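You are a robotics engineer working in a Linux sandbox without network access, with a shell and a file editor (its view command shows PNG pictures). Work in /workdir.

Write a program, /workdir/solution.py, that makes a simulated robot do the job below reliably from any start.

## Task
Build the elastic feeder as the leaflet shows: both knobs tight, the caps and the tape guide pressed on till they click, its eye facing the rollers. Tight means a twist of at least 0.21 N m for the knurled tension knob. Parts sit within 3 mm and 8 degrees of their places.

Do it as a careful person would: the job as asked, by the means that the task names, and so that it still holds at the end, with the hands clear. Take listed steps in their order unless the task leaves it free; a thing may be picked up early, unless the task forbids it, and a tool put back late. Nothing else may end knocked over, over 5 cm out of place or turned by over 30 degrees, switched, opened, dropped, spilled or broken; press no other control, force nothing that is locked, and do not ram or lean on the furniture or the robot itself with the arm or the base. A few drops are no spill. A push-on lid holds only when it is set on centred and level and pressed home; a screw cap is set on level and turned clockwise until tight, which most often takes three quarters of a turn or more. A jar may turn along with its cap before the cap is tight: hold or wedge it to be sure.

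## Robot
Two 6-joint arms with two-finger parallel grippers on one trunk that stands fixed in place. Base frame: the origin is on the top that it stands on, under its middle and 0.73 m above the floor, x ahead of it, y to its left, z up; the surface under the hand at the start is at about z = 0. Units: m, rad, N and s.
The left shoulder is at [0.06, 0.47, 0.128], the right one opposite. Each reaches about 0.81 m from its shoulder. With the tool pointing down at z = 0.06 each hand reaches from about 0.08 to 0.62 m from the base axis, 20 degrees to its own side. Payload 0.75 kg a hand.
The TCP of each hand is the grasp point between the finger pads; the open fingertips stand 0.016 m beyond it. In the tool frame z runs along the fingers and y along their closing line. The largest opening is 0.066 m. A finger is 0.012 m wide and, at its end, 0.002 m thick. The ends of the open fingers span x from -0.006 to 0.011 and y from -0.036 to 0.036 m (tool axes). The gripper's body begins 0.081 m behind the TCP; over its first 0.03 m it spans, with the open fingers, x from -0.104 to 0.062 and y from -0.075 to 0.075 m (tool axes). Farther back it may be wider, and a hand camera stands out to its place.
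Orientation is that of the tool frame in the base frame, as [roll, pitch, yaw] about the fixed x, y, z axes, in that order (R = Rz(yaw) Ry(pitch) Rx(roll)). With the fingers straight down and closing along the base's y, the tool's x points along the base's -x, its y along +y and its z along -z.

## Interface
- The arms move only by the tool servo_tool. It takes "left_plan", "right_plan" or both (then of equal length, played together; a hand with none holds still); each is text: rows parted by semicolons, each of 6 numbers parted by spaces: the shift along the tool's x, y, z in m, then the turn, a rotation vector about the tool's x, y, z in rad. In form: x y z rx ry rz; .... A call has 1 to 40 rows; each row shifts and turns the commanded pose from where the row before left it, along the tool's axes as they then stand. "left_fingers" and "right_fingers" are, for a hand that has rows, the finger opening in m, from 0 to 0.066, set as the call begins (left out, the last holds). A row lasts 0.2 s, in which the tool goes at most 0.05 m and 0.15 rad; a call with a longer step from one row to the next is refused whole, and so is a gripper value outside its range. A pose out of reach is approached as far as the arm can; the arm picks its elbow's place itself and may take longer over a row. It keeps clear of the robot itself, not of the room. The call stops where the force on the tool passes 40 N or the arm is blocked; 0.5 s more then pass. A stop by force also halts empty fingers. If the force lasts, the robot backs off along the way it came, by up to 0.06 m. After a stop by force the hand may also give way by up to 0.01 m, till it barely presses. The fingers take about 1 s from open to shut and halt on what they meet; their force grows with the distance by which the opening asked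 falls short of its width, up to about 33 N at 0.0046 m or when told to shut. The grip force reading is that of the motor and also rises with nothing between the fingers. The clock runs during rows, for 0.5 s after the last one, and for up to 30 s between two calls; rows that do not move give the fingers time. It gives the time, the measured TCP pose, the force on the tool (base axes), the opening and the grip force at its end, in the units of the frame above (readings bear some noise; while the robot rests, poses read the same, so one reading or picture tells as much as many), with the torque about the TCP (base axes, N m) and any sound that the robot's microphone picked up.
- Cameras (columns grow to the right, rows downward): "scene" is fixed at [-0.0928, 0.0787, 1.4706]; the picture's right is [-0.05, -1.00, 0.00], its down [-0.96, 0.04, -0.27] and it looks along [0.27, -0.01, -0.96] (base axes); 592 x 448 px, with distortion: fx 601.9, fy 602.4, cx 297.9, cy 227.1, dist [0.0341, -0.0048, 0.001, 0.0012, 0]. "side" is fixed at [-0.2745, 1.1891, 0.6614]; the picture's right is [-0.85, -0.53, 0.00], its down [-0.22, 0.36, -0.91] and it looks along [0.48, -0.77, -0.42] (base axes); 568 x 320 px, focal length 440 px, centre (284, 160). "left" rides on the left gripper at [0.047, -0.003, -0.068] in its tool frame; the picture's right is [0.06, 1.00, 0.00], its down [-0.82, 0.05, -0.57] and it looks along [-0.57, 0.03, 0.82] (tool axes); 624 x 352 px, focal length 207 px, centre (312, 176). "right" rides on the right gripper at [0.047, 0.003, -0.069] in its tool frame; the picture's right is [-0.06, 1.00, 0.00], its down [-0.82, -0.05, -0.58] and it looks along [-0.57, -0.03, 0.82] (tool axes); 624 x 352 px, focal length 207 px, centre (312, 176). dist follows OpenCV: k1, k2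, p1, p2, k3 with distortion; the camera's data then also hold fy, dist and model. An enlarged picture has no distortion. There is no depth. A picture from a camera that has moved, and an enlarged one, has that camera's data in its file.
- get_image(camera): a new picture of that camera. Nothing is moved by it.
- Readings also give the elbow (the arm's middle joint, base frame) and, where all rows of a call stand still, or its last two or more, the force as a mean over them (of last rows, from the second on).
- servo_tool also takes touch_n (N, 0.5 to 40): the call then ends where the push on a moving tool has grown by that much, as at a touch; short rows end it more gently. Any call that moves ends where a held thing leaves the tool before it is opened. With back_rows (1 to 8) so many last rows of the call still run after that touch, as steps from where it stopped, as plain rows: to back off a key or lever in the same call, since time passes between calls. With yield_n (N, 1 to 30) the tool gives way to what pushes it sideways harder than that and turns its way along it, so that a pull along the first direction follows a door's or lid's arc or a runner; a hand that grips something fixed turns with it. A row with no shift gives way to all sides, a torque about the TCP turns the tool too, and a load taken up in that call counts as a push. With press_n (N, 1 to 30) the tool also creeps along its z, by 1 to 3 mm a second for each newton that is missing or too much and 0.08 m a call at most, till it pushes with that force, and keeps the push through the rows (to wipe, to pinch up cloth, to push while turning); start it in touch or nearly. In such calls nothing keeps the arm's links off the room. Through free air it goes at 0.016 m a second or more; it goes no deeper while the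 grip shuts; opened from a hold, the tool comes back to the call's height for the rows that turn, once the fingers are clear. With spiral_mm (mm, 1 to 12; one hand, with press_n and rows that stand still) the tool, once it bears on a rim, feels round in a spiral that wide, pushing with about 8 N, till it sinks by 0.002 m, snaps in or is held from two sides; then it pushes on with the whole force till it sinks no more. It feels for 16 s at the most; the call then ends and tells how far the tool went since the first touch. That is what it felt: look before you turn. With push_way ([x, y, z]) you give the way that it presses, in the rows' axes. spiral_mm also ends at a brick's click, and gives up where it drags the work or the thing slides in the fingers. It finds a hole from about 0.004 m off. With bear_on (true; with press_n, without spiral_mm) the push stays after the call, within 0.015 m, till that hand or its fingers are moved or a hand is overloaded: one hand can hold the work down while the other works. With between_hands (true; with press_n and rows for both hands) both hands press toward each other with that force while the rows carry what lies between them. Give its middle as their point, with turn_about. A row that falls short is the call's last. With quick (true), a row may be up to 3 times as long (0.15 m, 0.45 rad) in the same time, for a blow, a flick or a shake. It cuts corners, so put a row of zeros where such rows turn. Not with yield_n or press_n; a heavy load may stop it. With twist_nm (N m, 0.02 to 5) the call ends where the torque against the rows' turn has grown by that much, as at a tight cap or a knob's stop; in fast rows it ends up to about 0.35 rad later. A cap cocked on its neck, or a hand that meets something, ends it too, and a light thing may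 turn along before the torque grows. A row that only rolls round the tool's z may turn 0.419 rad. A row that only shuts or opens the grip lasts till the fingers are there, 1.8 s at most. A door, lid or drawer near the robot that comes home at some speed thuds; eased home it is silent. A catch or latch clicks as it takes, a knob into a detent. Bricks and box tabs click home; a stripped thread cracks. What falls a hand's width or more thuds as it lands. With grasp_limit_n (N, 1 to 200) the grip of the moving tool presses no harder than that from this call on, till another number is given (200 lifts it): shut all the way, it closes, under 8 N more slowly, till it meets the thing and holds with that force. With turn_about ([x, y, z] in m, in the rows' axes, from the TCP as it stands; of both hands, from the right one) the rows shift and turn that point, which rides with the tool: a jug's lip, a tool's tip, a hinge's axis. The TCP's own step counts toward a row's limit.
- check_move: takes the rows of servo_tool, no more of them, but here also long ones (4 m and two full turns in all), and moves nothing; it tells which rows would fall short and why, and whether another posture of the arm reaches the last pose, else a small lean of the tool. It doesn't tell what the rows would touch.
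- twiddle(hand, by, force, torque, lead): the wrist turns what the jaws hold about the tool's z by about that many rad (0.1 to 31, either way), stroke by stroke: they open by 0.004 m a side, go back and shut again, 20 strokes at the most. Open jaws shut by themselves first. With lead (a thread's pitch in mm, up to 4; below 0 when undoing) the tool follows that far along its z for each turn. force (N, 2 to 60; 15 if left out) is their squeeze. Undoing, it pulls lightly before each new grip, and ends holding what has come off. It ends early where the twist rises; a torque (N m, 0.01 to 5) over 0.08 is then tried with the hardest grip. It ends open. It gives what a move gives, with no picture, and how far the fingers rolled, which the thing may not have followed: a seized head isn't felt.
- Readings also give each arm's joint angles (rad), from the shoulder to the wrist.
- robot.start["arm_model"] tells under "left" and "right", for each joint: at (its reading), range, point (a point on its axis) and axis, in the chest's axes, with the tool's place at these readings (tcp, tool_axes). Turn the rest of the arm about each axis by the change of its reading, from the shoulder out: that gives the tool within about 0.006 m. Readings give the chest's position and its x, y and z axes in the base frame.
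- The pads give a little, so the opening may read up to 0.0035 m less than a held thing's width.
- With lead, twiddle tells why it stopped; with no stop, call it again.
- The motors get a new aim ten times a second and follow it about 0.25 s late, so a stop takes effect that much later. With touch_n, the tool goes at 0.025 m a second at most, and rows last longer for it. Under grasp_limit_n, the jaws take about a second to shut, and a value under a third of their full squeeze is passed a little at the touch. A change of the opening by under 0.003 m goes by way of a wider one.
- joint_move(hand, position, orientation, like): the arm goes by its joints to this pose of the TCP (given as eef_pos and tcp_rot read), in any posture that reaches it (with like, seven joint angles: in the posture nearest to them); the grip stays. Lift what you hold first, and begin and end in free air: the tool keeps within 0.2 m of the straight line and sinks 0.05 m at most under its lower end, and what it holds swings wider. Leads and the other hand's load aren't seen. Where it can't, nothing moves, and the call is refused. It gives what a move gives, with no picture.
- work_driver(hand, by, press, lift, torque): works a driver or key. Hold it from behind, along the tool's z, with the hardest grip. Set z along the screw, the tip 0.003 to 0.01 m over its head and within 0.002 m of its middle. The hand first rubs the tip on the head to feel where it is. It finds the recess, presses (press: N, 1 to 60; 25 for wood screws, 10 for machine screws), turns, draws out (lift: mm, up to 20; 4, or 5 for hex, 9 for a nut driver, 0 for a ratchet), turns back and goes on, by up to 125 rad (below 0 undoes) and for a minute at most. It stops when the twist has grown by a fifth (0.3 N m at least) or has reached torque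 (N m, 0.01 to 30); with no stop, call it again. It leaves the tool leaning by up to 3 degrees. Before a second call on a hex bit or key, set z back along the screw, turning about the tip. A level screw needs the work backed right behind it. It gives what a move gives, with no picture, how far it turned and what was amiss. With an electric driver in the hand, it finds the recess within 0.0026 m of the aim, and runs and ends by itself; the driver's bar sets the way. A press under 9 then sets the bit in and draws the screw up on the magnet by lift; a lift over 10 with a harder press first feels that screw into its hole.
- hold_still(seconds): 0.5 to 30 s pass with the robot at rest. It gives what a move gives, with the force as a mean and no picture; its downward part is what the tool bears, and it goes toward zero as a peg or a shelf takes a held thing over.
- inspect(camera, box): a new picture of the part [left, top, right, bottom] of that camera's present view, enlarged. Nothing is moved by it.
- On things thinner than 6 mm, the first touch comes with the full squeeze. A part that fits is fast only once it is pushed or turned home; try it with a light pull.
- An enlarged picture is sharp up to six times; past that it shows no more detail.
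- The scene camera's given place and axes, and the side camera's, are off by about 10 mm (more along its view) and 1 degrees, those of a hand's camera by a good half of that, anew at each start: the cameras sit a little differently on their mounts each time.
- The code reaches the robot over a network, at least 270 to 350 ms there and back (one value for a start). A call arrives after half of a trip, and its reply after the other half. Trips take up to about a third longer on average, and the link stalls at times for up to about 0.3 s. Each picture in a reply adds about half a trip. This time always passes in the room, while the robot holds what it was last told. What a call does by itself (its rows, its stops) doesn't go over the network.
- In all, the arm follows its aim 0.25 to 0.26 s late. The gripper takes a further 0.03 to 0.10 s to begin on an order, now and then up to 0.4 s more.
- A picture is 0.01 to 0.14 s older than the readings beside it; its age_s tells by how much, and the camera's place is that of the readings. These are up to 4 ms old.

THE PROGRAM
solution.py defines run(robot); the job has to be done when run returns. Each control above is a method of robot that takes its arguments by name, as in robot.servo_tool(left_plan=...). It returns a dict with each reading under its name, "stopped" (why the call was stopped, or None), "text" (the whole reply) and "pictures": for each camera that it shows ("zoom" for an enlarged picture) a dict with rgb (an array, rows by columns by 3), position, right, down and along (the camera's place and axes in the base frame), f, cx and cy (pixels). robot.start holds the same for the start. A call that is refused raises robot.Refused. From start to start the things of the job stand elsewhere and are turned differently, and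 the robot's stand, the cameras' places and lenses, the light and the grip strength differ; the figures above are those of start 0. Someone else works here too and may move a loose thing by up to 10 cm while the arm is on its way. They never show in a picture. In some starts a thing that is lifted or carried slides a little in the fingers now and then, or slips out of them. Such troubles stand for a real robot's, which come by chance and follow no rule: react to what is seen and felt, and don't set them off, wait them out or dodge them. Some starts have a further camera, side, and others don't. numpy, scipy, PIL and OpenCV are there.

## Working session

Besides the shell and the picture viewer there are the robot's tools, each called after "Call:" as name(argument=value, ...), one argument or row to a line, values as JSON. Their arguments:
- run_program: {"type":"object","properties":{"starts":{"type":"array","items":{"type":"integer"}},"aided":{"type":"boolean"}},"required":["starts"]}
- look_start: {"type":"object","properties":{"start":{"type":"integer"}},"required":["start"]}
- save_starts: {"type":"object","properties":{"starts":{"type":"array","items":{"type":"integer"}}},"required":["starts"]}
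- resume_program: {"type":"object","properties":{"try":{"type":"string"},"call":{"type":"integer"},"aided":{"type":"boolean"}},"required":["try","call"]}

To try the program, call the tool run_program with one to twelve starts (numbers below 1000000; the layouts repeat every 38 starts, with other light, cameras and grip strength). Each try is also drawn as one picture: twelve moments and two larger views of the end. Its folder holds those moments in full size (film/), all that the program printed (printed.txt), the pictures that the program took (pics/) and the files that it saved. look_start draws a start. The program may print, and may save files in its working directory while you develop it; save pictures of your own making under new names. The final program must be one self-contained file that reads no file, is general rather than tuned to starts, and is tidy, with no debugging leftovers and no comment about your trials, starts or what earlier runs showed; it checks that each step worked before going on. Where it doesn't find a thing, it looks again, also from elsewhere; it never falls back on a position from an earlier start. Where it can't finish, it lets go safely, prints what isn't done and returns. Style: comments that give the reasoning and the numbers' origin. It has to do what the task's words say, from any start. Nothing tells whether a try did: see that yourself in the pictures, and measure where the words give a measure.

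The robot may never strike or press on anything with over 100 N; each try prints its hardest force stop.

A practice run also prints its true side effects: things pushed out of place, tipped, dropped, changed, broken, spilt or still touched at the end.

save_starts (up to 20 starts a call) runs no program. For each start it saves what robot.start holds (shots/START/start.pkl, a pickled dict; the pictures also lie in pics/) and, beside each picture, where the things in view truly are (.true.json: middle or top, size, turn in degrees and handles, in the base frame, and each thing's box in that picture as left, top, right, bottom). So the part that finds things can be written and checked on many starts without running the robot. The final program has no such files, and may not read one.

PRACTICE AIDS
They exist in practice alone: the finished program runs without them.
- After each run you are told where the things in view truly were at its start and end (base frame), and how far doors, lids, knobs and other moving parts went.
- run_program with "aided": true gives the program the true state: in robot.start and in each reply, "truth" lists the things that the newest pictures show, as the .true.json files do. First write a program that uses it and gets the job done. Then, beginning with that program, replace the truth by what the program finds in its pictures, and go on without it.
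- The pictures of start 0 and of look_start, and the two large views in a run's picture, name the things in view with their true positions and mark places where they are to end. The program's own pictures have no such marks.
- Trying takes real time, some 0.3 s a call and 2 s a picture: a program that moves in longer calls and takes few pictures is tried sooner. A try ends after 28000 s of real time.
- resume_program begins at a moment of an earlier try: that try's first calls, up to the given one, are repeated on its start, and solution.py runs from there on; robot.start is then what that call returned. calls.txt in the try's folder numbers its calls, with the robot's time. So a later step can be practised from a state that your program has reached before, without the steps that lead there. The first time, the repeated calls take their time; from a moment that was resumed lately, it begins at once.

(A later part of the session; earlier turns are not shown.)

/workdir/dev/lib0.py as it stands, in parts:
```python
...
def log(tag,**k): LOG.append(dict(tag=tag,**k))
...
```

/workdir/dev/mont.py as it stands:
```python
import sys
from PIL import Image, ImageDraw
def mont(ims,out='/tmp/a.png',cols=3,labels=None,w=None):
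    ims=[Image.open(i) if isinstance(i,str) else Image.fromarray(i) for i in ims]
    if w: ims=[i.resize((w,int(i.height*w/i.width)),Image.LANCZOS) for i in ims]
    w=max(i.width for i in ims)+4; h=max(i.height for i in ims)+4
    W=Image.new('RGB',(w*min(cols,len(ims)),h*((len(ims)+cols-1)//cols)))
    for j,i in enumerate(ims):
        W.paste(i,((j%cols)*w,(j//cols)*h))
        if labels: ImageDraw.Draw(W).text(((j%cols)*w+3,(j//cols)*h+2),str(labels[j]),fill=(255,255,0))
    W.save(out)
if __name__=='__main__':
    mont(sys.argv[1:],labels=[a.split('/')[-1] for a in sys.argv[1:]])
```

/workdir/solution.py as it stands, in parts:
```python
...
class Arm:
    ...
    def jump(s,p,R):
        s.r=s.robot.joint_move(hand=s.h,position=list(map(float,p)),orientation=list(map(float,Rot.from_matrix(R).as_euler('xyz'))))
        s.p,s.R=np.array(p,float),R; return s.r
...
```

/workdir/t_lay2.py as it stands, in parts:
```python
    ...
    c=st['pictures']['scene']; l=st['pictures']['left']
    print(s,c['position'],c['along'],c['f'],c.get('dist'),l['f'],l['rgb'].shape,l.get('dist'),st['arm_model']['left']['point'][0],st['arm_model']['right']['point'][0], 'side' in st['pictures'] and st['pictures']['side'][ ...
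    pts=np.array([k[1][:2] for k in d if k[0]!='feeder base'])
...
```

```bash
cd /workdir
mkdir -p src; cat > src/a_geom.py <<'EOF'
import cv2
import numpy as np
from scipy.ndimage import map_coordinates
from scipy.spatial.transform import Rotation

MM = 0.001
DEG = np.pi / 180
UP = np.array([0.0, 0.0, 1.0])


# ---------------------------------------------------------------- frames (4 x 4 matrices)

def frame(position=(0, 0, 0), turn=None):
    T = np.eye(4)
    T[:3, 3] = position
    if turn is not None:
        T[:3, :3] = turn
    return T


def turn_by(vector):
    return cv2.Rodrigues(np.asarray(vector, float))[0]


def turn_of(R):
    return Rotation.from_matrix(R[:3, :3]).as_rotvec()


def about_y(angle):
    c, s = np.cos(angle), np.sin(angle)
    return np.array([[c, 0, s], [0, 1, 0], [-s, 0, c]])


def about_z(angle):
    c, s = np.cos(angle), np.sin(angle)
    return np.array([[c, -s, 0], [s, c, 0], [0, 0, 1]])


def small(six):
    """The frame that is shifted by six[:3] and turned by the vector six[3:]."""
    return frame(six[:3], turn_by(six[3:]))


def six_of(T):
    return np.r_[T[:3, 3], turn_of(T)]


def inverse(T):
    return frame(-T[:3, :3].T @ T[:3, 3], T[:3, :3].T)


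def apply(T, points):
    return np.asarray(points) @ T[:3, :3].T + T[:3, 3]


def shifted(T, by):
    return frame(T[:3, 3] + by, T[:3, :3])


def on_table(x, y, yaw):
    return frame((x, y, 0), about_z(yaw))


def unit(v):
    return v / (np.linalg.norm(v, axis=-1, keepdims=True) + 1e-12)


def wrap(angle):
    return (angle + np.pi) % (2 * np.pi) - np.pi


def heading(v):
    return np.arctan2(v[1], v[0])


def slope(function, x, step=1e-5):
    """Jacobian by differences."""
    y = function(x)
    return np.array([(function(x + d) - y) / step for d in np.eye(len(x)) * step]).T


# ---------------------------------------------------------------- the arms' geometry

# Link sizes as robot.start["arm_model"] gives them. The joints, in order: waist, shoulder, elbow,
# forearm roll, wrist bend, wrist roll.
SHOULDER = {"left": np.array([0.06, 0.47, 0.128]), "right": np.array([0.06, -0.47, 0.128])}
UPPER_ARM = np.array([0.06, 0.0, 0.3])
FOREARM, HAND = 0.3, 0.1997
# The joints' ranges less a margin for the readings' offsets; the elbow stays 0.2 rad short of straight.
JOINT_LOW = np.array([-2.9, -1.6, 0.40, -1.2, 0.35, -2.85])
JOINT_HIGH = np.array([2.9, 1.14, 2.95, 1.2, 2.10, 2.85])


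def forward(side, q):
    R = about_z(q[0]) @ about_y(q[1])
    elbow = SHOULDER[side] + R @ UPPER_ARM
    R = R @ about_y(q[2])
    wrist = elbow + R[:, 2] * FOREARM
    R = R @ about_z(q[3]) @ about_y(q[4]) @ about_z(q[5])
    return frame(wrist + R[:, 2] * HAND, R)


def joints_for(side, T):
    """Elbow-up joint angles; for a pose out of reach, those of the stretched arm."""
    wrist = T[:3, 3] - T[:3, 2] * HAND - SHOULDER[side]
    upper, lean = np.linalg.norm(UPPER_ARM), np.arctan2(UPPER_ARM[0], UPPER_ARM[2])
    bend = np.arccos(np.clip((wrist @ wrist - upper ** 2 - FOREARM ** 2) / (2 * upper * FOREARM), -1, 1))
    rise = np.arctan2(np.hypot(*wrist[:2]), wrist[2]) - np.arctan2(FOREARM * np.sin(bend), upper + FOREARM * np.cos(bend))
    M = (about_z(heading(wrist)) @ about_y(rise + bend)).T @ T[:3, :3]
    return np.array([heading(wrist), rise - lean, bend + lean, np.arctan2(M[1, 2], M[0, 2]),
                     np.arccos(np.clip(M[2, 2], -1, 1)), np.arctan2(M[2, 1], -M[2, 0])])


def pointing_down(position, yaw, tilt=0.0):
    """A tool pose: the hand camera looks toward yaw, and the fingers lean that way by tilt."""
    return frame(position, about_z(yaw) @ about_y(np.pi - tilt))


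# ---------------------------------------------------------------- pictures

class Picture:
    """A picture with its lens and the pose that its camera is believed to have."""

    def __init__(self, data):
        self.rgb = data["rgb"].astype(np.float32)
        self.focal = np.array([data["f"], data.get("fy", data["f"])])
        # The lens data count from the picture's corner, arrays from the first pixel's middle.
        self.centre = np.array([data["cx"], data["cy"]]) - 0.5
        self.distortion = data.get("dist")
        u, _, v = np.linalg.svd(np.array([data["right"], data["down"], data["along"]]).T)
        self.pose = frame(data["position"], u @ v)
        self.size = np.array(self.rgb.shape[1::-1])

    def pixels(self, local):
        """Where points given in the camera's own frame appear."""
        xy = local[..., :2] / np.maximum(local[..., 2:], 1e-3)
        if self.distortion is not None:
            k1, k2, p1, p2 = self.distortion[:4]
            x, y = xy[..., 0], xy[..., 1]
            r2 = np.minimum(x * x + y * y, 2.0)
            radial = 1 + k1 * r2 + k2 * r2 * r2
            xy = np.stack([x * radial + 2 * p1 * x * y + p2 * (r2 + 2 * x * x),
                           y * radial + 2 * p2 * x * y + p1 * (r2 + 2 * y * y)], -1)
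        return xy * self.focal + self.centre

    def project(self, points):
        return self.pixels(apply(inverse(self.pose), points))

    def shows(self, pixels, margin=0):
        return ((pixels >= margin) & (pixels <= self.size - 1 - margin)).all(-1)

    def sample(self, pixels, image=None):
        image = self.rgb if image is None else image
        where = np.clip(pixels, -9, 9999).astype(np.float32)
        return cv2.remap(image, where[..., 0], where[..., 1], cv2.INTER_LINEAR, borderMode=cv2.BORDER_CONSTANT)


def edge_normals(picture, pose, points, along, outward):
    """Pixels of an outline's points, and the outline's outward normals in the picture."""
    at = picture.pixels(apply(pose, points))
    tangent = unit(picture.pixels(apply(pose, points + along * 1e-4)) - at)
    normal = tangent[:, ::-1] * [1, -1]
    side = ((picture.pixels(apply(pose, points + outward * 1e-4)) - at) * normal).sum(1)
    return at, normal * np.where(side < 0, -1, 1)[:, None]


def fit_outline(picture, pose, points, found, normal, spread, prior_pose, prior_weight):
    """Moves pose (thing in camera) so that points lie on the edges found; stray edges count little.

    prior_weight is the inverse covariance of a step small(six) from prior_pose, in the thing's frame.
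    Returns the pose, the edges' own information matrix and what is left of each edge's miss in pixels.
    """
    def miss(six):
        return ((picture.pixels(apply(pose @ small(six), points)) - found) * normal).sum(1)

    for round_ in range(5):
        J, left = slope(miss, np.zeros(6)), miss(np.zeros(6))
        scale = max(spread, np.median(abs(left)) * 2) if round_ < 3 else spread
        weight = 1 / (1 + (left / scale) ** 2) ** 2 / spread ** 2
        # Neighbouring edge points err alike, so several of them count as one.
        information = J.T @ (J * weight[:, None]) / 2
        pull = J.T @ (left * weight) / 2 + prior_weight @ six_of(inverse(prior_pose) @ pose)
        pose = pose @ small(-np.linalg.solve(information + prior_weight, pull))
    return pose, information, miss(np.zeros(6))
EOF
cat > src/b_base.py <<'EOF'


# ---------------------------------------------------------------- the feeder base in a hand's picture

BASE_HALF = np.array([0.14, 0.065])
BASE_TOP = 0.008


def base_outline(eye):
    """Points round the plate's silhouette as seen from eye: the foot of a side that faces it, else the top."""
    parts = []
    for axis in (0, 1):
        run = np.arange(3 * MM - BASE_HALF[1 - axis], BASE_HALF[1 - axis] - 2.5 * MM, 2 * MM)
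        for sign in (-1, 1):
            points, along, outward = np.zeros((3, len(run), 3))
            points[:, axis], points[:, 1 - axis] = sign * BASE_HALF[axis], run
            points[:, 2] = 0 if sign * eye[axis] > BASE_HALF[axis] else BASE_TOP
            along[:, 1 - axis], outward[:, axis] = 1, sign
            parts.append((points, along, outward))
    return [np.vstack(column) for column in zip(*parts)]


def greenness(rgb):
    return (rgb[..., 1] - rgb[..., 0]) / (rgb.sum(-1) + 30)


def fit_base(picture, guess, covariance, reach):
    """The base's pose in the camera from the edges where green meets wood, sought within reach pixels.

    Returns (pose, information) or None.
    """
    tint, light = greenness(picture.rgb), picture.rgb.sum(-1)
    layers = np.dstack([(tint > 0.02) & (light > 70), (tint < -0.03) & (light > 130),
                        picture.rgb[..., 1] - picture.rgb[..., 0]]).astype(np.float32)
    pose, prior = guess, np.linalg.inv(covariance)
    for width in [w for w in (60, 30, 14) if w <= reach] + [6, 3, 3]:
        points, along, outward = base_outline(inverse(pose)[:3, 3])
        at, normal = edge_normals(picture, pose, points, along, outward)
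        steps = np.arange(-width - 4, width + 4.1, 0.5)
        green, wood, level = np.moveaxis(picture.sample(at[:, None] + normal[:, None] * steps[:, None], layers), -1, 0)
        k = np.arange(8, len(steps) - 8)
        clean = np.minimum.reduce([green[:, k - 4], green[:, k - 7], wood[:, k + 4], wood[:, k + 7]]) > 0.9
        best = k[np.argmax(np.where(clean, level[:, k - 1] - level[:, k + 1] - 0.05 * abs(steps[k]), -1e9), 1)]
        seen = clean.any(1) & (apply(pose, points)[:, 2] > 0.02)
        if seen.sum() < 30:
            return None
        # The share of green in the pixels across the edge places it to a fraction of a pixel.
        across = np.take_along_axis(level, best[:, None] + np.arange(-5, 6), 1)[seen]
        share = (across - across[:, -1:]) / (across[:, :1] - across[:, -1:])
        offset = steps[best[seen] - 5] + (share.sum(1) - 0.5) * 0.5
        pose, information, miss = fit_outline(picture, pose, points[seen], at[seen] + normal[seen] * offset[:, None],
                                              normal[seen], max(0.25, width / 10), guess, prior)
    if (abs(miss) < 0.5).sum() < max(30, 0.6 * len(miss)):
        return None
    return pose, information
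EOF
cat > src/c_arm.py <<'EOF'


# ---------------------------------------------------------------- self-calibration

# Each joint's gear has about this much play, which no calibration removes.
PLAY = np.array([0.12, 0.06, 0.06, 0.12, 0.12, 0.13]) * DEG


class Calibration:
    """A Kalman filter over both arms' joint offsets, both hand cameras' mounts and the base's place.

    The readings are off by degrees, but by a steady angle in each joint, and every look at the base
    tells where the camera truly is.
    """
    START = {"left": 0, "right": 12}

    def __init__(self):
        arm = np.r_[np.array([1.5, 1.2, 1.2, 4, 2.5, 3]) * DEG, [7 * MM] * 3, [0.6 * DEG] * 3]
        self.x = np.zeros(27)
        self.covariance = np.diag(np.r_[arm, arm, 1, 1, 1] ** 2)
        self.given_mount = {}

    def offsets(self, side, x=None):
        return (self.x if x is None else x)[self.START[side]:][:6]

    def mount(self, side, x=None):
        return self.given_mount[side] @ small((self.x if x is None else x)[self.START[side] + 6:][:6])

    def camera(self, side, q, x=None):
        return forward(side, q + self.offsets(side, x)) @ self.mount(side, x)

    @property
    def base(self):
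        return on_table(*self.x[24:])

    def place_base(self, place, spread):
        """Forgets where the base was and takes it to be at place (x, y, yaw), give or take spread."""
        self.x[24:] = place
        self.covariance[24:], self.covariance[:, 24:] = 0, 0
        self.loosen_base(spread)

    def loosen_base(self, spread):
        self.covariance[24:, 24:] += np.diag(np.array([spread, spread, spread / BASE_HALF[0]]) ** 2)

    def expect_base(self, side, q):
        """The base's pose in this camera, its slope against the state, and the covariance from play."""
        def pose(x, play=0):
            return inverse(self.camera(side, q + play, x)) @ on_table(*x[24:])

        guess = pose(self.x)
        H = slope(lambda x: six_of(inverse(guess) @ pose(x)), self.x)
        G = H[:, self.START[side]:][:, :6] * PLAY
        return guess, H, G @ G.T + np.diag([0.1 * MM] * 3 + [0.02 * DEG] * 3) ** 2

    def update(self, miss, H, noise):
        gain = self.covariance @ H.T @ np.linalg.inv(H @ self.covariance @ H.T + noise)
        self.x = self.x + gain @ miss
        self.covariance = self.covariance - gain @ H @ self.covariance
        self.covariance = (self.covariance + self.covariance.T) / 2

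    def see_base(self, side, q, picture, reach):
        """Learns from a picture of the base; returns the base's pose in the camera and its covariance."""
        guess, H, play = self.expect_base(side, q)
        expected = H @ self.covariance @ H.T + play
        fit = fit_base(picture, guess, expected, reach)
        if fit is None:
            return None
        pose, information = fit
        # The fit leans on the guess; taking that pull out again leaves what the picture alone says.
        alone = np.linalg.inv(information + np.linalg.inv(expected) * 1e-3)
        step = six_of(inverse(guess) @ pose)
        miss = step + alone @ np.linalg.solve(expected, step)
        surprise = miss @ np.linalg.solve(expected + alone, miss)
        self.update(miss, H, alone + play)
        return pose, np.linalg.inv(information + np.linalg.inv(expected)), surprise


# ---------------------------------------------------------------- moving an arm

def friction_lag(q, direction):
    """How far each joint's reading stays from its command after a move in the given directions (+1, -1).

    The shoulder's and elbow's friction grows with the weight that they hold up, and they sag.
    """
    elbow_arm = FOREARM * np.sin(q[1] + q[2])
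    shoulder_arm = 0.306 * np.sin(q[1] + 0.2) + elbow_arm
    rising = np.array([-0.0024, 0.005, 0.0, -0.002, -0.002, -0.0037])
    falling = np.array([0.0024, 0.008 + 0.078 * shoulder_arm, 0.042 * elbow_arm, 0.002, 0.002, 0.0037])
    return np.where(direction > 0, rising, falling)


class Arm:
    """Moves one arm in true poses: it allows for the readings' offsets and for the joints' friction."""

    def __init__(self, robot, side, calibration):
        self.robot, self.side, self.calibration = robot, side, calibration
        self.take(robot.start)
        self.command = self.read_pose
        self.aim = self.q.copy()
        self.direction = np.ones(6)
        self.trim = np.zeros(6)
        calibration.given_mount[side] = inverse(self.read_pose) @ Picture(robot.start["pictures"][side]).pose

    def take(self, reply):
        self.reply = reply
        turn = Rotation.from_euler("xyz", reply[self.side + "_tcp_rot"]).as_matrix()
        self.read_pose = frame(reply[self.side + "_eef_pos"], turn)
        self.q = joints_for(self.side, self.read_pose)
        self.width = reply[self.side + "_grip_width"]
        return reply

    @property
    def pose(self):
        return forward(self.side, self.q + self.calibration.offsets(self.side))

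    def readings_at(self, pose):
        return joints_for(self.side, pose) - self.calibration.offsets(self.side)

    def reaches(self, pose):
        q = self.readings_at(pose)
        return bool((q > JOINT_LOW).all() and (q < JOINT_HIGH).all())

    def path_to(self, pose, start=None, step=0.03):
        """Joint readings along the straight line to pose; the wrist rolls the way that its range allows."""
        start = self.aim if start is None else start
        first = forward(self.side, start + self.calibration.offsets(self.side))
        last = self.readings_at(pose)
        count = int(max(np.linalg.norm(pose[:3, 3] - first[:3, 3]) / step, abs(last - start).max() / 0.11)) + 1
        path = []
        for share in np.arange(1, count + 1) / count:
            between = forward(self.side, start + (last - start) * share + self.calibration.offsets(self.side))
            between[:3, 3] = first[:3, 3] + (pose[:3, 3] - first[:3, 3]) * share
            path.append(self.readings_at(between))
        return path

    def follow(self, path, fingers=None, rest=0, **options):
        """Plays a path of joint readings, each commanded ahead by its friction."""
        rows = []
        for q in path:
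            moved = abs(q - self.aim) > 1e-4
            self.direction = np.where(moved, np.sign(q - self.aim), self.direction)
            self.aim = q
            rows += self.rows_to(forward(self.side, q - friction_lag(q, self.direction) + self.trim))
        return self.play(rows + [np.zeros(6)] * rest, fingers, **options)

    def rows_to(self, command):
        step = six_of(inverse(self.command) @ command)
        count = int(max(np.linalg.norm(step[:3]) / 0.049, np.linalg.norm(step[3:]) / 0.149)) + 1
        self.command = command
        return [np.r_[turn_by(step[3:] * k / count).T @ step[:3], step[3:]] / count for k in range(count)]

    def play(self, rows, fingers=None, **options):
        if fingers is not None:
            options[self.side + "_fingers"] = float(np.clip(fingers, 0, 0.066))
        for first in range(0, len(rows), 40):
            plan = "; ".join(" ".join("%.6f" % v for v in row) for row in rows[first:first + 40])
            reply = self.take(self.robot.servo_tool(**{self.side + "_plan": plan}, **options))
            if reply["stopped"]:
                break
        return reply

    def go(self, *poses, step=0.03, **options):
        path = []
        for pose in poses:
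            path += self.path_to(pose, path[-1] if path else None, step)
        return self.follow(path, **options)

    def jump(self, pose):
        """Goes by the joints to pose. This also makes the robot's commanded pose known again."""
        self.aim = self.readings_at(pose)
        self.direction = np.where(self.aim > self.q, 1, -1)
        self.trim = np.zeros(6)
        self.command = forward(self.side, self.aim - friction_lag(self.aim, self.direction))
        angles = Rotation.from_matrix(self.command[:3, :3]).as_euler("xyz")
        return self.take(self.robot.joint_move(hand=self.side, position=self.command[:3, 3].tolist(),
                                               orientation=angles.tolist()))

    def look(self, box=None):
        """A picture from this hand (box: a part of it, enlarged) with the camera's calibrated pose."""
        if box is None:
            data = self.robot.get_image(camera=self.side)["pictures"][self.side]
        else:
            data = self.robot.inspect(camera=self.side, box=[int(v) for v in box])["pictures"]["zoom"]
        picture = Picture(data)
        # The arm creeps on after a move, so the joints are taken from the picture's own pose.
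        self.q = joints_for(self.side, picture.pose @ inverse(self.calibration.given_mount[self.side]))
        picture.pose = self.calibration.camera(self.side, self.q)
        return picture
EOF
cat > dev/rec.py <<'EOF'


# ---- DEV recorder
import pickle, sys, time, traceback
np.set_printoptions(precision=4,suppress=True,linewidth=200)
CALLS=[]; OUT=open('dbg.txt','w') if __name__!='replay' else sys.stdout
def dbg(*a): print('[%d]'%len(CALLS),*a,file=OUT,flush=True)
class Rec:
    def __init__(s,robot): s._r=robot; s.start=robot.start; s.Refused=robot.Refused
    def __getattr__(s,n):
        f=getattr(s._r,n)
        def g(**k):
            try: r=f(**k)
            except s._r.Refused as e:
                CALLS.append((n,k,str(e))); dbg('REFUSED',n,e); raise
            CALLS.append((n,k,{a:(b if a!='pictures' else {c:{x:y for x,y in p.items() if x!='rgb'} for c,p in b.items()}) for a,b in r.items()})); return r
        return g
KEEP={}
_run=run
def run(robot):
    t0=time.time()
    try: _run(Rec(robot))
    except Exception: dbg(traceback.format_exc()); print(traceback.format_exc()[-600:])
    finally:
        st={a:(b if a!='pictures' else {c:{x:y for x,y in p.items() if x!='rgb'} for c,p in b.items()}) for a,b in robot.start.items()}
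        pickle.dump(dict(start=st,calls=CALLS,keep=KEEP),open('log.pkl','wb')); dbg('real',round(time.time()-t0),'cpu',round(time.process_time()))
EOF
cat > dev/e2.py <<'EOF'


def run(robot):
    cal=Calibration(); arms={h:Arm(robot,h,cal) for h in('left','right')}
    T=robot.start['truth']; b=[t for t in T if t['name']=='feeder base'][0]
    cal.place_base(b['centre'][:2]+[b['yaw']*DEG],.01)
    park={'left':pointing_down([.33,.5,.28],0),'right':pointing_down([.33,-.5,.28],0)}
    for h in arms: arms[h].jump(park[h])
    robot.get_image(camera='scene')
    rng=np.random.default_rng(0); KEEP['v']=[]; KEEP['fine']=[]; KEEP['z']=[]
    for h,a in arms.items():
        c=np.array(b['centre'][:2]); hd=heading(c-SHOULDER[h][:2]); u=np.array([np.cos(hd),np.sin(hd)])
        a.jump(pointing_down([*(c-u*.06),.26],hd))
        for k,(back,z,yaw,tilt) in enumerate([(.06,.26,0,0),(.1,.2,1.3,0),(.1,.2,-1.3,0),(.02,.17,0,.45),(.2,.2,0,.3),(.1,.2,0,-.4),(.1,.18,2.6,.1),(.06,.18,1.3,.4),(.06,.18,-1.3,.4),(.1,.18,-2.6,.1),(.15,.16,.6,0),(.08,.15,-.6,0)]):
            P=pointing_down([*(c-u*back),z],hd+yaw,tilt)
            if not a.reaches(P): dbg('skip',k); continue
            a.go(P,rest=1); e=(a.pose[:3,3]-P[:3,3])*1e3
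            pic=a.look(); f=cal.see_base(h,a.q,pic,60 if k<3 else 14)
            KEEP['v'].append((h,len(CALLS),a.q,f))
            dbg(h,k,e.round(1),f and round(f[2],1),(cal.offsets(h)/DEG).round(2),(cal.mount(h)[:3,3]*1e3).round(1))
        a.go(pointing_down([*(c-u*.2),.2],hd),rest=1)
        for box in ([190,100,294,190],[340,100,444,190]): a.look(box); KEEP['z'].append(('finger',h,len(CALLS),a.q,a.width))
        a.look(); KEEP['z'].append(('fingers',h,len(CALLS),a.q,a.width))
        for w in(.03,.0):
            a.play([np.zeros(6)]*5,fingers=w); a.look(); KEEP['z'].append(('fingers',h,len(CALLS),a.q,a.width))
        a.play([np.zeros(6)]*5,fingers=.066)
        # zoomed base details
        for p in ([-.098,.012,.1],[-.018,.012,.1],[.064,.042,.045],[.064,0,.04],[.064,-.042,.045],[.12,0,.015],[.14,.065,.004],[-.14,-.065,.004]):
          for yaw in (-.9,.9):
            w=apply(cal.base,p); hd=heading(w-SHOULDER[h]); P=pointing_down([w[0],w[1],max(.135,w[2]+.04)],hd+yaw)
            P=shifted(P,P[:3,0]*(.03 if p[2]<.09 else .0))
            if not a.reaches(P): continue
            a.go(shifted(a.pose,[0,0,.03]),shifted(P,[0,0,.03]),P,rest=2); pic=a.look(); f=cal.see_base(h,a.q,pic,14); n=len(CALLS)
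            x=pic.project(w); x=np.clip(x,[52,30],[571,321]); a.look([x[0]-52,x[1]-29,x[0]+52,x[1]+30]); KEEP['z'].append(('base',h,len(CALLS),a.q,p,f))
        for t in T:
            w=np.array(t['centre'])
            if t is b or (w[1]>0)!=(h=='left'): continue
            hd=heading(w-SHOULDER[h]); P=pointing_down([w[0],w[1],t['size'][2]+.045],hd)
            if not a.reaches(P) or w[0]>.47 and abs(w[1])<.3: continue
            a.go(shifted(a.pose,[0,0,.17-a.pose[2,3]]),shifted(P,[0,0,.17-P[2,3]]),P,rest=1)
            pic=a.look(); x=pic.project(w); s=max(52,max(t['size'])*1.3/.11*207); x=np.clip(x,[s,s*.57],[623-s,351-s*.57])
            a.look([x[0]-s,x[1]-s*.56,x[0]+s,x[1]+s*.56]); KEEP['z'].append(('part',h,len(CALLS),a.q,t))
        a.go(shifted(a.pose,[0,0,.2-a.pose[2,3]])); a.jump(park[h])
    KEEP['cal']=(cal.x,cal.covariance,cal.given_mount)
EOF
cat src/a_geom.py src/b_base.py src/c_arm.py dev/e2.py dev/rec.py > solution.py; python3 -c "import solution"
```

```text
(no output)
```

Call:
run_program(
  starts=[0,8],
  aided=true,
)

```text
start 0: the program ran to its end; ended at 359 s after 176 calls; force stops 0; side effects: none; picture: runs/005_start0/film.png
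truly, at the start (base frame, m): feeder base middle [0.325, 0.04, 0.052], turned -90.0 degrees; brake pad middle [0.458, -0.072, 0.004], turned 61.0 degrees; spool plate middle [0.439, 0.291, 0.005], turned 11.0 degrees; black elastic spool middle [0.28, 0.525, 0.026], turned -174.0 degrees; spool collar middle [0.484, 0.085, 0.006], turned -25.0 degrees; brake pad middle [0.339, 0.405, 0.004], turned 49.0 degrees; spool plate middle [0.599, 0.422, 0.005], turned -106.0 degrees; white elastic spool middle [0.631, 0.327, 0.026], turned -9.0 degrees; spool collar middle [0.329, 0.237, 0.006], turned -53.0 degrees; small roller middle [0.217, -0.057, 0.015], turned -146.0 degrees; large roller middle [0.464, -0.245, 0.015], turned -86.0 degrees; small roller middle [0.377, -0.317, 0.015], turned -4.0 degrees; roller bridge middle [0.208, -0.329, 0.005], turned 16.0 degrees; knurled tension knob middle [0.255, -0.227, 0.008], turned -74.0 degrees; knurled tension knob middle [0.309, -0.137, 0.008], turned -93.0 degrees; pin cap middle [0.418, -0.178, 0.009], turned 156.0 degrees
truly, at the end (base frame, m): feeder base middle [0.325, 0.04, 0.052], turned -90.0 degrees; brake pad middle [0.458, -0.072, 0.004], turned 61.0 degrees; spool plate middle [0.439, 0.291, 0.005], turned 11.0 degrees; black elastic spool middle [0.28, 0.525, 0.026], turned -174.0 degrees; spool collar middle [0.484, 0.085, 0.006], turned -25.0 degrees; brake pad middle [0.339, 0.405, 0.004], turned 49.0 degrees; spool plate middle [0.599, 0.422, 0.005], turned -106.0 degrees; white elastic spool middle [0.631, 0.327, 0.026], turned -9.0 degrees; spool collar middle [0.329, 0.237, 0.006], turned -53.0 degrees; small roller middle [0.217, -0.057, 0.015], turned -146.0 degrees; large roller middle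 [0.464, -0.245, 0.015], turned -86.0 degrees; small roller middle [0.377, -0.317, 0.015], turned -4.0 degrees; roller bridge middle [0.208, -0.329, 0.005], turned 16.0 degrees; knurled tension knob middle [0.255, -0.227, 0.008], turned -74.0 degrees; knurled tension knob middle [0.309, -0.137, 0.008], turned -93.0 degrees; pin cap middle [0.418, -0.178, 0.009], turned 156.0 degrees

start 8: the program ran to its end; ended at 393 s after 196 calls; force stops 0; side effects: none; picture: runs/005_start8/film.png
truly, at the start (base frame, m): feeder base middle [0.225, 0.04, 0.052], turned -90.0 degrees; brake pad middle [0.283, 0.33, 0.004], turned -34.0 degrees; spool plate middle [0.279, 0.506, 0.005], turned -103.0 degrees; black elastic spool middle [0.183, 0.288, 0.026], turned 31.0 degrees; spool collar middle [0.352, -0.004, 0.006], turned -125.0 degrees; brake pad middle [0.263, 0.249, 0.004], turned 147.0 degrees; spool plate middle [0.432, 0.319, 0.005], turned 18.0 degrees; white elastic spool middle [0.192, 0.398, 0.026], turned -73.0 degrees; spool collar middle [0.335, 0.133, 0.006], turned 12.0 degrees; small roller middle [0.355, -0.379, 0.015], turned -129.0 degrees; large roller middle [0.351, 0.186, 0.015], turned 158.0 degrees; small roller middle [0.361, -0.326, 0.015], turned -50.0 degrees; roller bridge middle [0.325, -0.158, 0.005], turned -97.0 degrees; knurled tension knob middle [0.397, -0.259, 0.008], turned 98.0 degrees; knurled tension knob middle [0.375, -0.1, 0.008], turned 35.0 degrees; pin cap middle [0.255, -0.454, 0.009], turned 86.0 degrees
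truly, at the end (base frame, m): feeder base middle [0.225, 0.04, 0.052], turned -90.0 degrees; brake pad middle [0.283, 0.33, 0.004], turned -34.0 degrees; spool plate middle [0.279, 0.506, 0.005], turned -103.0 degrees; black elastic spool middle [0.183, 0.288, 0.026], turned 31.0 degrees; spool collar middle [0.352, -0.004, 0.006], turned -125.0 degrees; brake pad middle [0.263, 0.249, 0.004], turned 147.0 degrees; spool plate middle [0.432, 0.319, 0.005], turned 18.0 degrees; white elastic spool middle [0.192, 0.398, 0.026], turned -73.0 degrees; spool collar middle [0.335, 0.133, 0.006], turned 12.0 degrees; small roller middle [0.355, -0.379, 0.015], turned -129.0 degrees; large roller middle [0.351, 0.186, 0.015], turned 158.0 degrees; small roller middle [0.361, -0.326, 0.015], turned -50.0 degrees; roller bridge middle [0.325, -0.158, 0.005], turned -97.0 degrees; knurled tension knob middle [0.397, -0.259, 0.008], turned 98.0 degrees; knurled tension knob middle [0.375, -0.1, 0.008], turned 35.0 degrees; pin cap middle [0.255, -0.454, 0.009], turned 86.0 degrees
```

```bash
cd /workdir; cat runs/005_start0/dbg.txt; tail -n 3 runs/005_start8/dbg.txt
```

```text
[6] left 0 [-0.8 -0.4  0.3] 2.4 [-0.24  1.33  0.79  1.26  0.32  0.36] [ 45.8  -2.7 -64. ]
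[8] left 1 [-0.   0.8  0.8] 1.8 [-0.01  0.93  1.05  1.17  0.22 -0.19] [ 41.2  -6.4 -62.3]
[10] left 2 [-0.1 -1.5  0.5] 2.8 [0.07 0.81 0.43 1.22 0.82 1.03] [ 39.6  -6.1 -58.3]
[12] left 3 [-1.3 -0.9 -0.5] 4.6 [0.07 0.46 0.09 1.19 1.56 0.56] [ 39.4  -5.9 -54. ]
[14] left 4 [-0.1 -2.1  0.5] 9.6 [ 0.08  0.95 -0.28  1.19  1.45  0.72] [ 39.7  -5.9 -55.6]
[16] left 5 [-0.3 -1.3 -1.1] 1.2 [ 0.08  0.9  -0.17  1.19  1.41  0.62] [ 39.8  -6.  -56. ]
[18] left 6 [-0.3 -0.8  0.8] 1.4 [ 0.12  0.9  -0.16  1.16  1.41  0.62] [ 39.7  -6.1 -55.9]
[20] left 7 [-0.9 -0.6 -0.6] 4.8 [ 0.16  0.9  -0.22  1.15  1.45  0.58] [ 39.6  -6.3 -55.6]
[22] left 8 [ 0.3 -1.   0.4] 4.0 [ 0.16  0.95 -0.35  1.1   1.56  0.61] [ 39.7  -6.3 -55.4]
[24] left 9 [ 0.5 -1.3  0.1] 0.5 [ 0.16  0.95 -0.35  1.1   1.56  0.62] [ 39.7  -6.3 -55.4]
[26] left 10 [ 0.  -1.5 -0.2] 1.4 [ 0.17  0.93 -0.32  1.09  1.54  0.64] [ 39.6  -6.3 -55.4]
[28] left 11 [-0.8 -1.6 -0.1] 2.7 [ 0.19  0.95 -0.34  1.08  1.55  0.65] [ 39.7  -6.2 -55.4]
[91] skip 0
[93] right 1 [-0.9  0.9  0.6] 3.1 [ 0.37  0.7   0.43 -3.35  1.16 -3.1 ] [ 47.5   0.9 -66.9]
[95] right 2 [0.5 1.8 3.4] 6.9 [ 1.62  1.01  0.33 -4.67  0.9  -2.04] [ 52.9   1.8 -67.4]
[97] right 3 [-0.  -0.4 -2.8] 4.4 [ 1.54  1.25 -0.72 -4.79  1.64 -2.28] [ 51.9   2.  -64. ]
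[99] right 4 [-1.1  0.8  1.2] 20.8 [ 1.48  1.33 -0.38 -4.79  1.25 -2.41] [ 52.4   2.  -66.5]
[99] skip 5
[101] right 6 [-0.1 -0.2 -1.6] 2.2 [ 1.51  1.25 -0.3  -4.82  1.16 -2.4 ] [ 52.3   2.1 -66.4]
[103] right 7 [-0.1 -0.  -1.5] 4.4 [ 1.5   1.19 -0.3  -4.77  1.2  -2.42] [ 52.3   2.1 -66.1]
[105] right 8 [-0.9  0.3 -0.4] 8.2 [ 1.44  1.19 -0.34 -4.75  1.21 -2.39] [ 52.3   2.2 -65.8]
[107] right 9 [-0.5  0.5 -0.2] 3.1 [ 1.42  1.19 -0.3  -4.7   1.18 -2.39] [ 52.2   2.4 -65.9]
[109] right 10 [0.1 0.2 0.5] 2.9 [ 1.42  1.16 -0.26 -4.71  1.18 -2.39] [ 52.2   2.3 -65.7]
[111] right 11 [-0.  -0.3 -1.7] 6.1 [ 1.48  1.12 -0.13 -4.73  1.11 -2.25] [ 52.1   2.5 -66.1]
[176] real 262 cpu 8
[126] right 10 [ 0.6 -0.8  1.8] 4.3 [-0.22 -0.49  1.2  -0.79 -1.37  1.48] [ 45.1   5.1 -70.3]
[128] right 11 [ 0.  -0.1  1.2] 8.2 [-0.25 -0.45  1.22 -0.79 -1.43  1.42] [ 44.9   5.1 -70.5]
[196] real 285 cpu 8
```

```bash
cd /workdir; cat > dev/ld.py <<'EOF'
import sys,pickle,glob,os; sys.path.insert(0,'/workdir/dev'); sys.path.insert(0,'/workdir')
import numpy as np, cv2
from PIL import Image
from mont import mont
np.set_printoptions(precision=4,suppress=True,linewidth=200)
def src(*names):
    g={}
    exec(''.join(open(f).read() for f in sorted(glob.glob('/workdir/src/*.py')) if not names or os.path.basename(f)[0] in names),g); return g
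class Run:
    def __init__(s,d):
        s.d=d if os.path.isdir(d) else glob.glob('/workdir/runs/'+d)[0]; L=pickle.load(open(s.d+'/log.pkl','rb')); s.start,s.calls,s.keep=L['start'],L['calls'],L['keep']
        s.files={}
        fs=[f for f in sorted(glob.glob(s.d+'/pics/*.png'),key=lambda f:int(os.path.basename(f).split('_')[0])) if int(os.path.basename(f).split('_')[0])>0]
        idx=[i+1 for i,c in enumerate(s.calls) if isinstance(c[2],dict) and c[2].get('pictures')]
        assert len(fs)==len(idx),(len(fs),len(idx))
        s.files=dict(zip(idx,fs))
    def data(s,n):
        d=dict(list(s.calls[n-1][2]['pictures'].values())[0]); d['rgb']=np.array(Image.open(s.files[n]).convert('RGB')); return d
EOF
python3 - <<'EOF'
import sys; sys.path.insert(0,'dev')
from ld import *
r=Run('005_start0'); r8=Run('005_start8')
Z=r.keep['z']+[]
seen=set(); ims=[];lab=[]
for R in(r,r8):
  for z in R.keep['z']:
    if z[0]=='part' and z[4]['name'] not in seen: seen.add(z[4]['name']); ims.append(R.files[z[2]]); lab.append(z[4]['name'])
for z in r.keep['z']:
    if z[0]=='finger' and z[1]=='left': ims.append(r.files[z[2]]); lab.append('finger')
mont(ims,labels=lab,cols=4,w=470)
B=[z for z in Z if z[0]=='base']
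mont([r.files[z[2]] for z in B[:16]],'/tmp/b.png',cols=4,labels=[z[4] for z in B],w=470)
EOF
```

```text
(no output)
```

View /tmp/a.png

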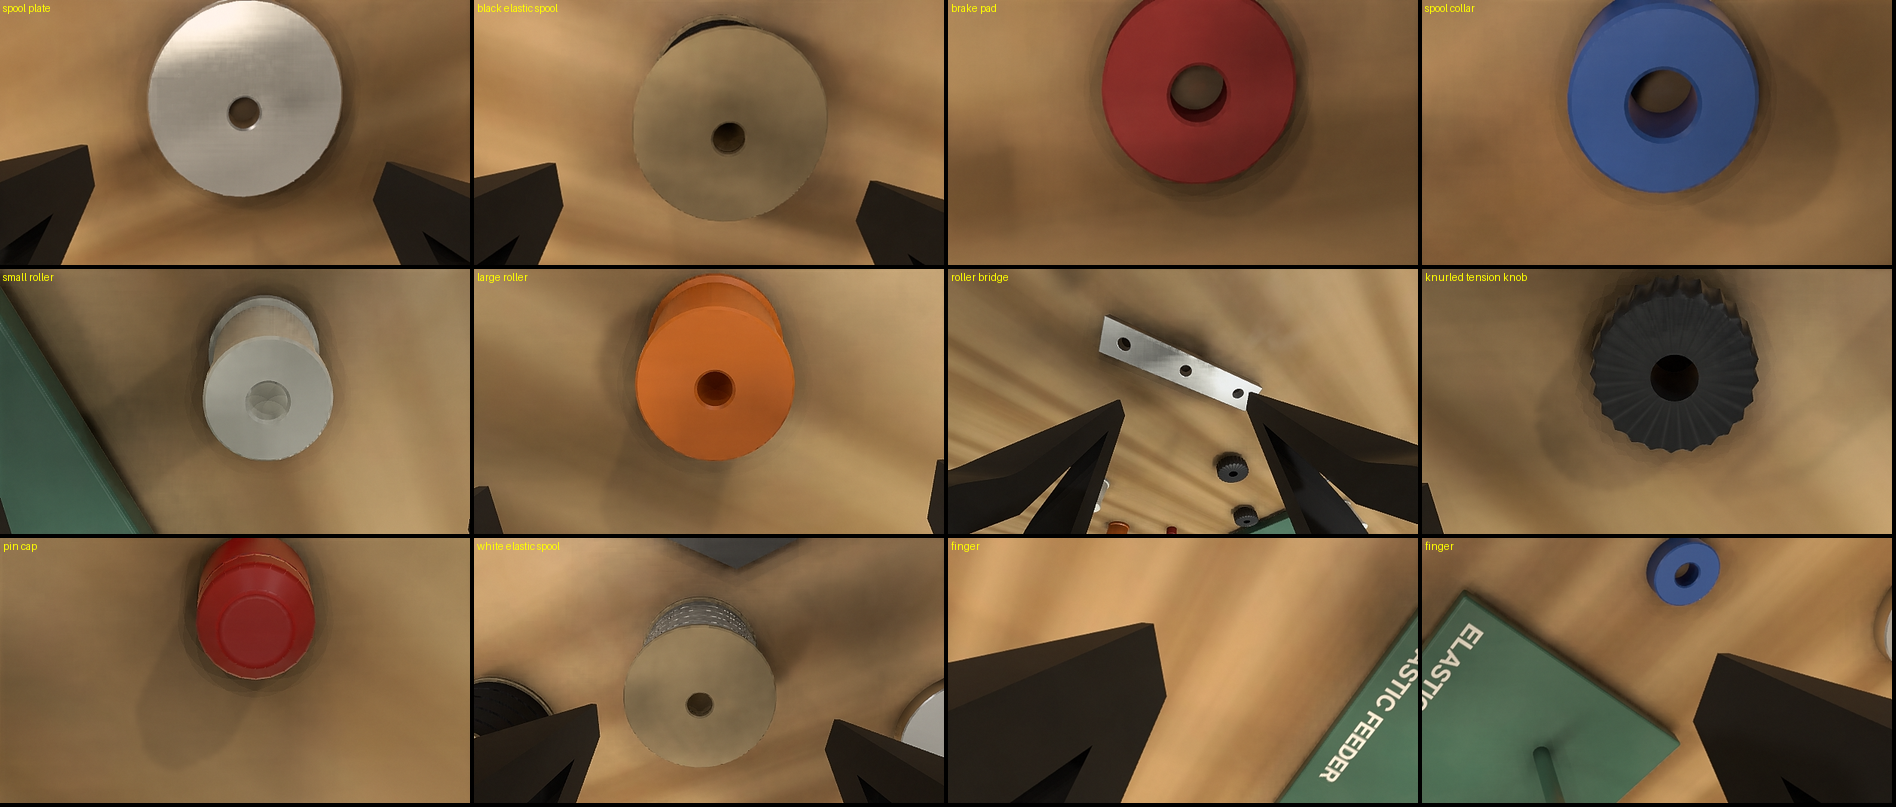

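View /tmp/b.png

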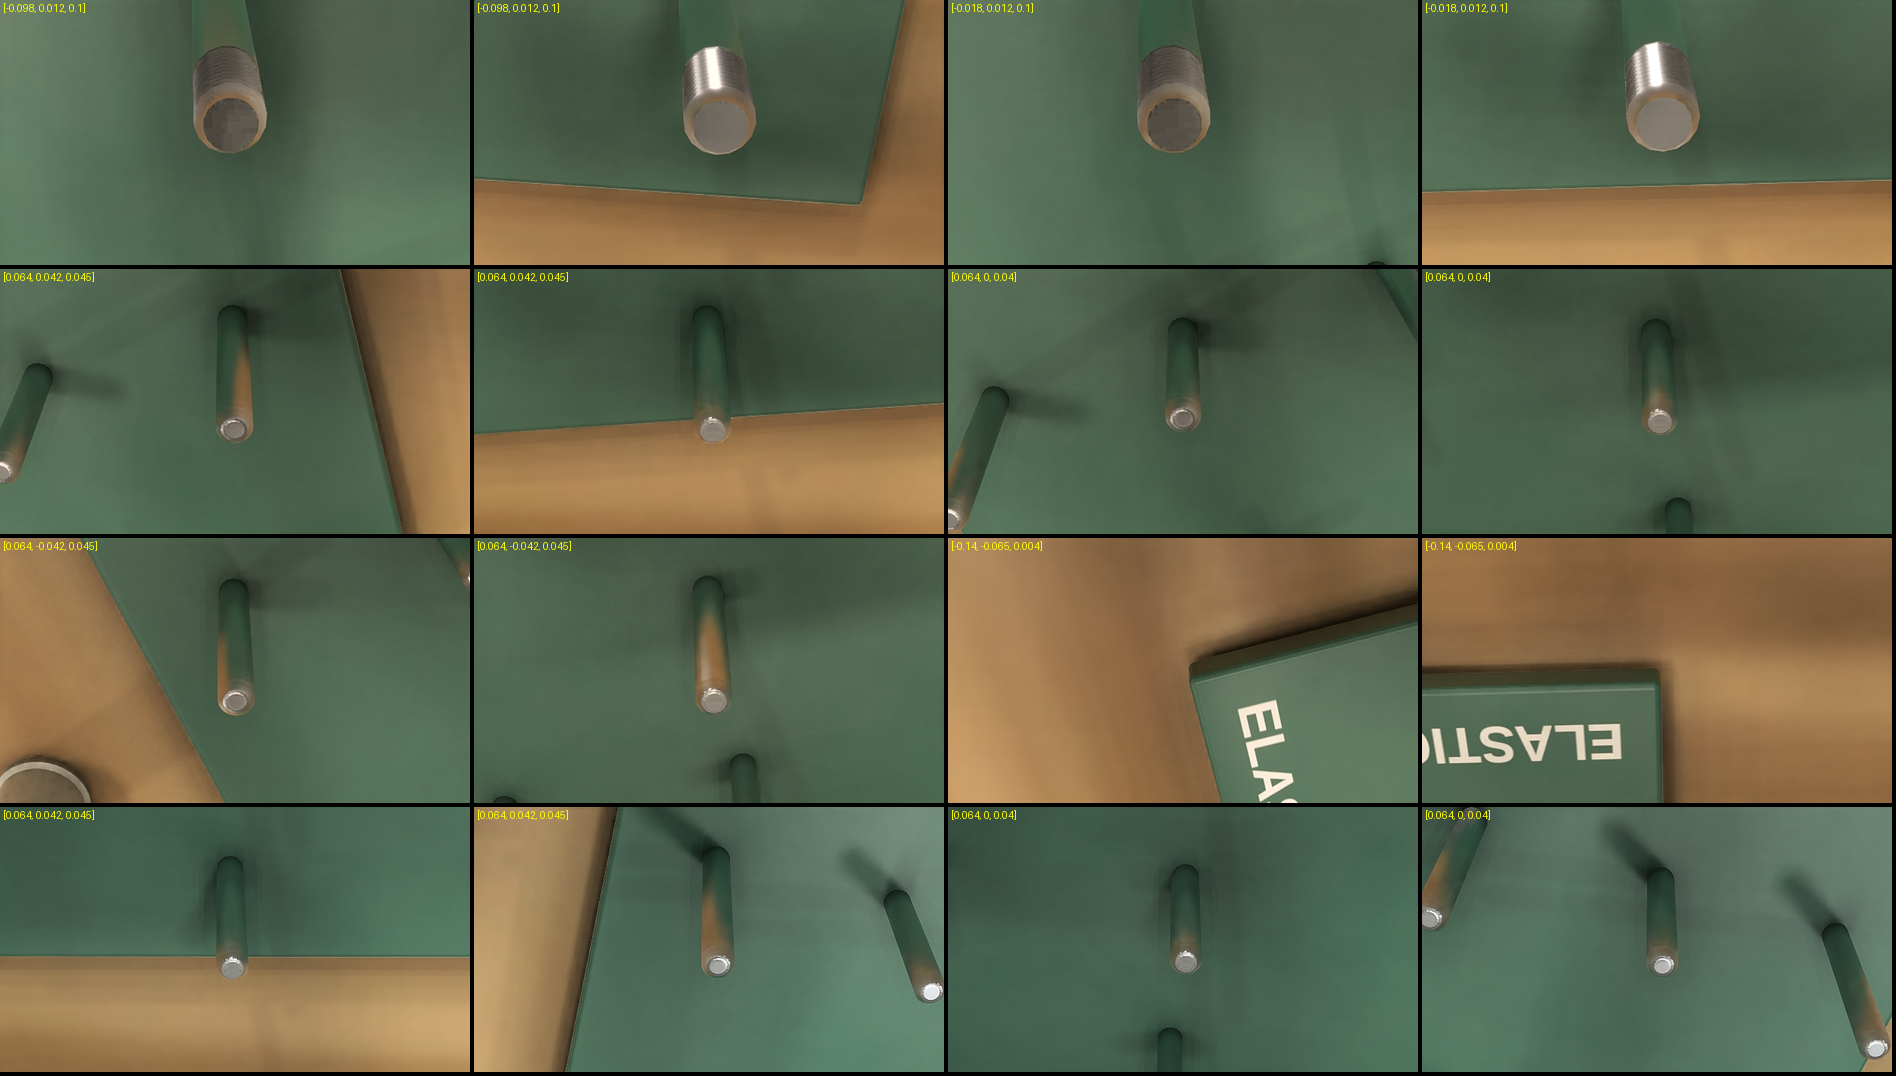

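```bash
cd /workdir; cat > dev/a7.py <<'EOF'
from ld import *
from scipy.optimize import least_squares
G=src(); globals().update(G)
# pin tip centres in zoom pictures: circle fit on strongest edges
def ring(pic,pose,c,r):
    a=np.linspace(0,2*np.pi,60,endpoint=False); o=np.c_[np.cos(a),np.sin(a),0*a]
    return edge_normals(pic,pose,c+o*r,np.c_[-o[:,1],o[:,0],0*a],o)
TIP={(-.098,.012):(.1045,.003),(-.018,.012):(.1045,.003),(.064,.042):(.056,.002),(.064,-.042):(.056,.002),(.064,0):(.047,.002),(.12,0):(.021,.002)}
D=[];ims=[]
for name in('005_start0','005_start8'):
    r=Run(name); gm=r.keep['cal'][2]
    for z in r.keep['z']:
        if z[0]!='base' or z[5] is None or tuple(z[4][:2]) not in TIP: continue
        full=Picture(r.data(z[2]-1)); zo=Picture(r.data(z[2])); rel=inverse(zo.pose)@full.pose
        h,rad=TIP[tuple(z[4][:2])]; pose=rel@z[5][0]; c=np.array([*z[4][:2],h])
        at,n=ring(zo,pose,c,rad); g=cv2.GaussianBlur(np.sqrt(zo.rgb),(0,0),1.); gx,gy=cv2.Sobel(g,-1,1,0),cv2.Sobel(g,-1,0,1)
        c0=zo.pixels(apply(pose,c)); best=(0,)
        d=np.stack(np.meshgrid(np.arange(-30,30,.5),np.arange(-30,30,.5)),-1).reshape(-1,1,2)
        for s in(.85,.9,.95,1,1.05):
            U=c0+(at-c0)*s+d; S=np.minimum(np.linalg.norm(zo.sample(U,gx)*n[:,:1]+zo.sample(U,gy)*n[:,1:],axis=-1),6).sum(1)
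            if S.max()>best[0]: best=(S.max(),s,d[S.argmax(),0])
        D.append(dict(full=full,zo=zo,rel=rel,pose=z[5][0],key=tuple(z[4][:2]),u=c0+best[2],s=best[1]))
        im=zo.rgb.astype(np.uint8).copy()
        for p in c0+(at-c0)*best[1]+best[2]: im[int(p[1]+.5),int(p[0]+.5)]=(255,0,255)
        x,y=(c0+best[2]).astype(int); ims.append(cv2.resize(im[max(0,y-50):y+50,x-50:x+50],(150,150)))
mont(ims,cols=12); pickle.dump([dict(d,full=d['full'].__dict__,zo=d['zo'].__dict__) for d in D],open('/tmp/tips.pkl','wb')); print([d['s'] for d in D])
EOF
cd dev; python3 a7.py
```

```text
[0.95, 0.95, 0.95, 1, 0.9, 1.05, 0.95, 1.05, 0.85, 1.05, 1.05, 0.9, 1.05, 0.85, 1.05, 0.85, 1, 0.85, 0.95, 1, 0.95, 0.95, 0.9, 1.05, 0.95, 1.05, 0.85, 1, 0.95, 1, 0.95, 0.95, 1.05, 0.85, 1.05, 0.85, 1, 0.85, 0.95, 0.85]
```

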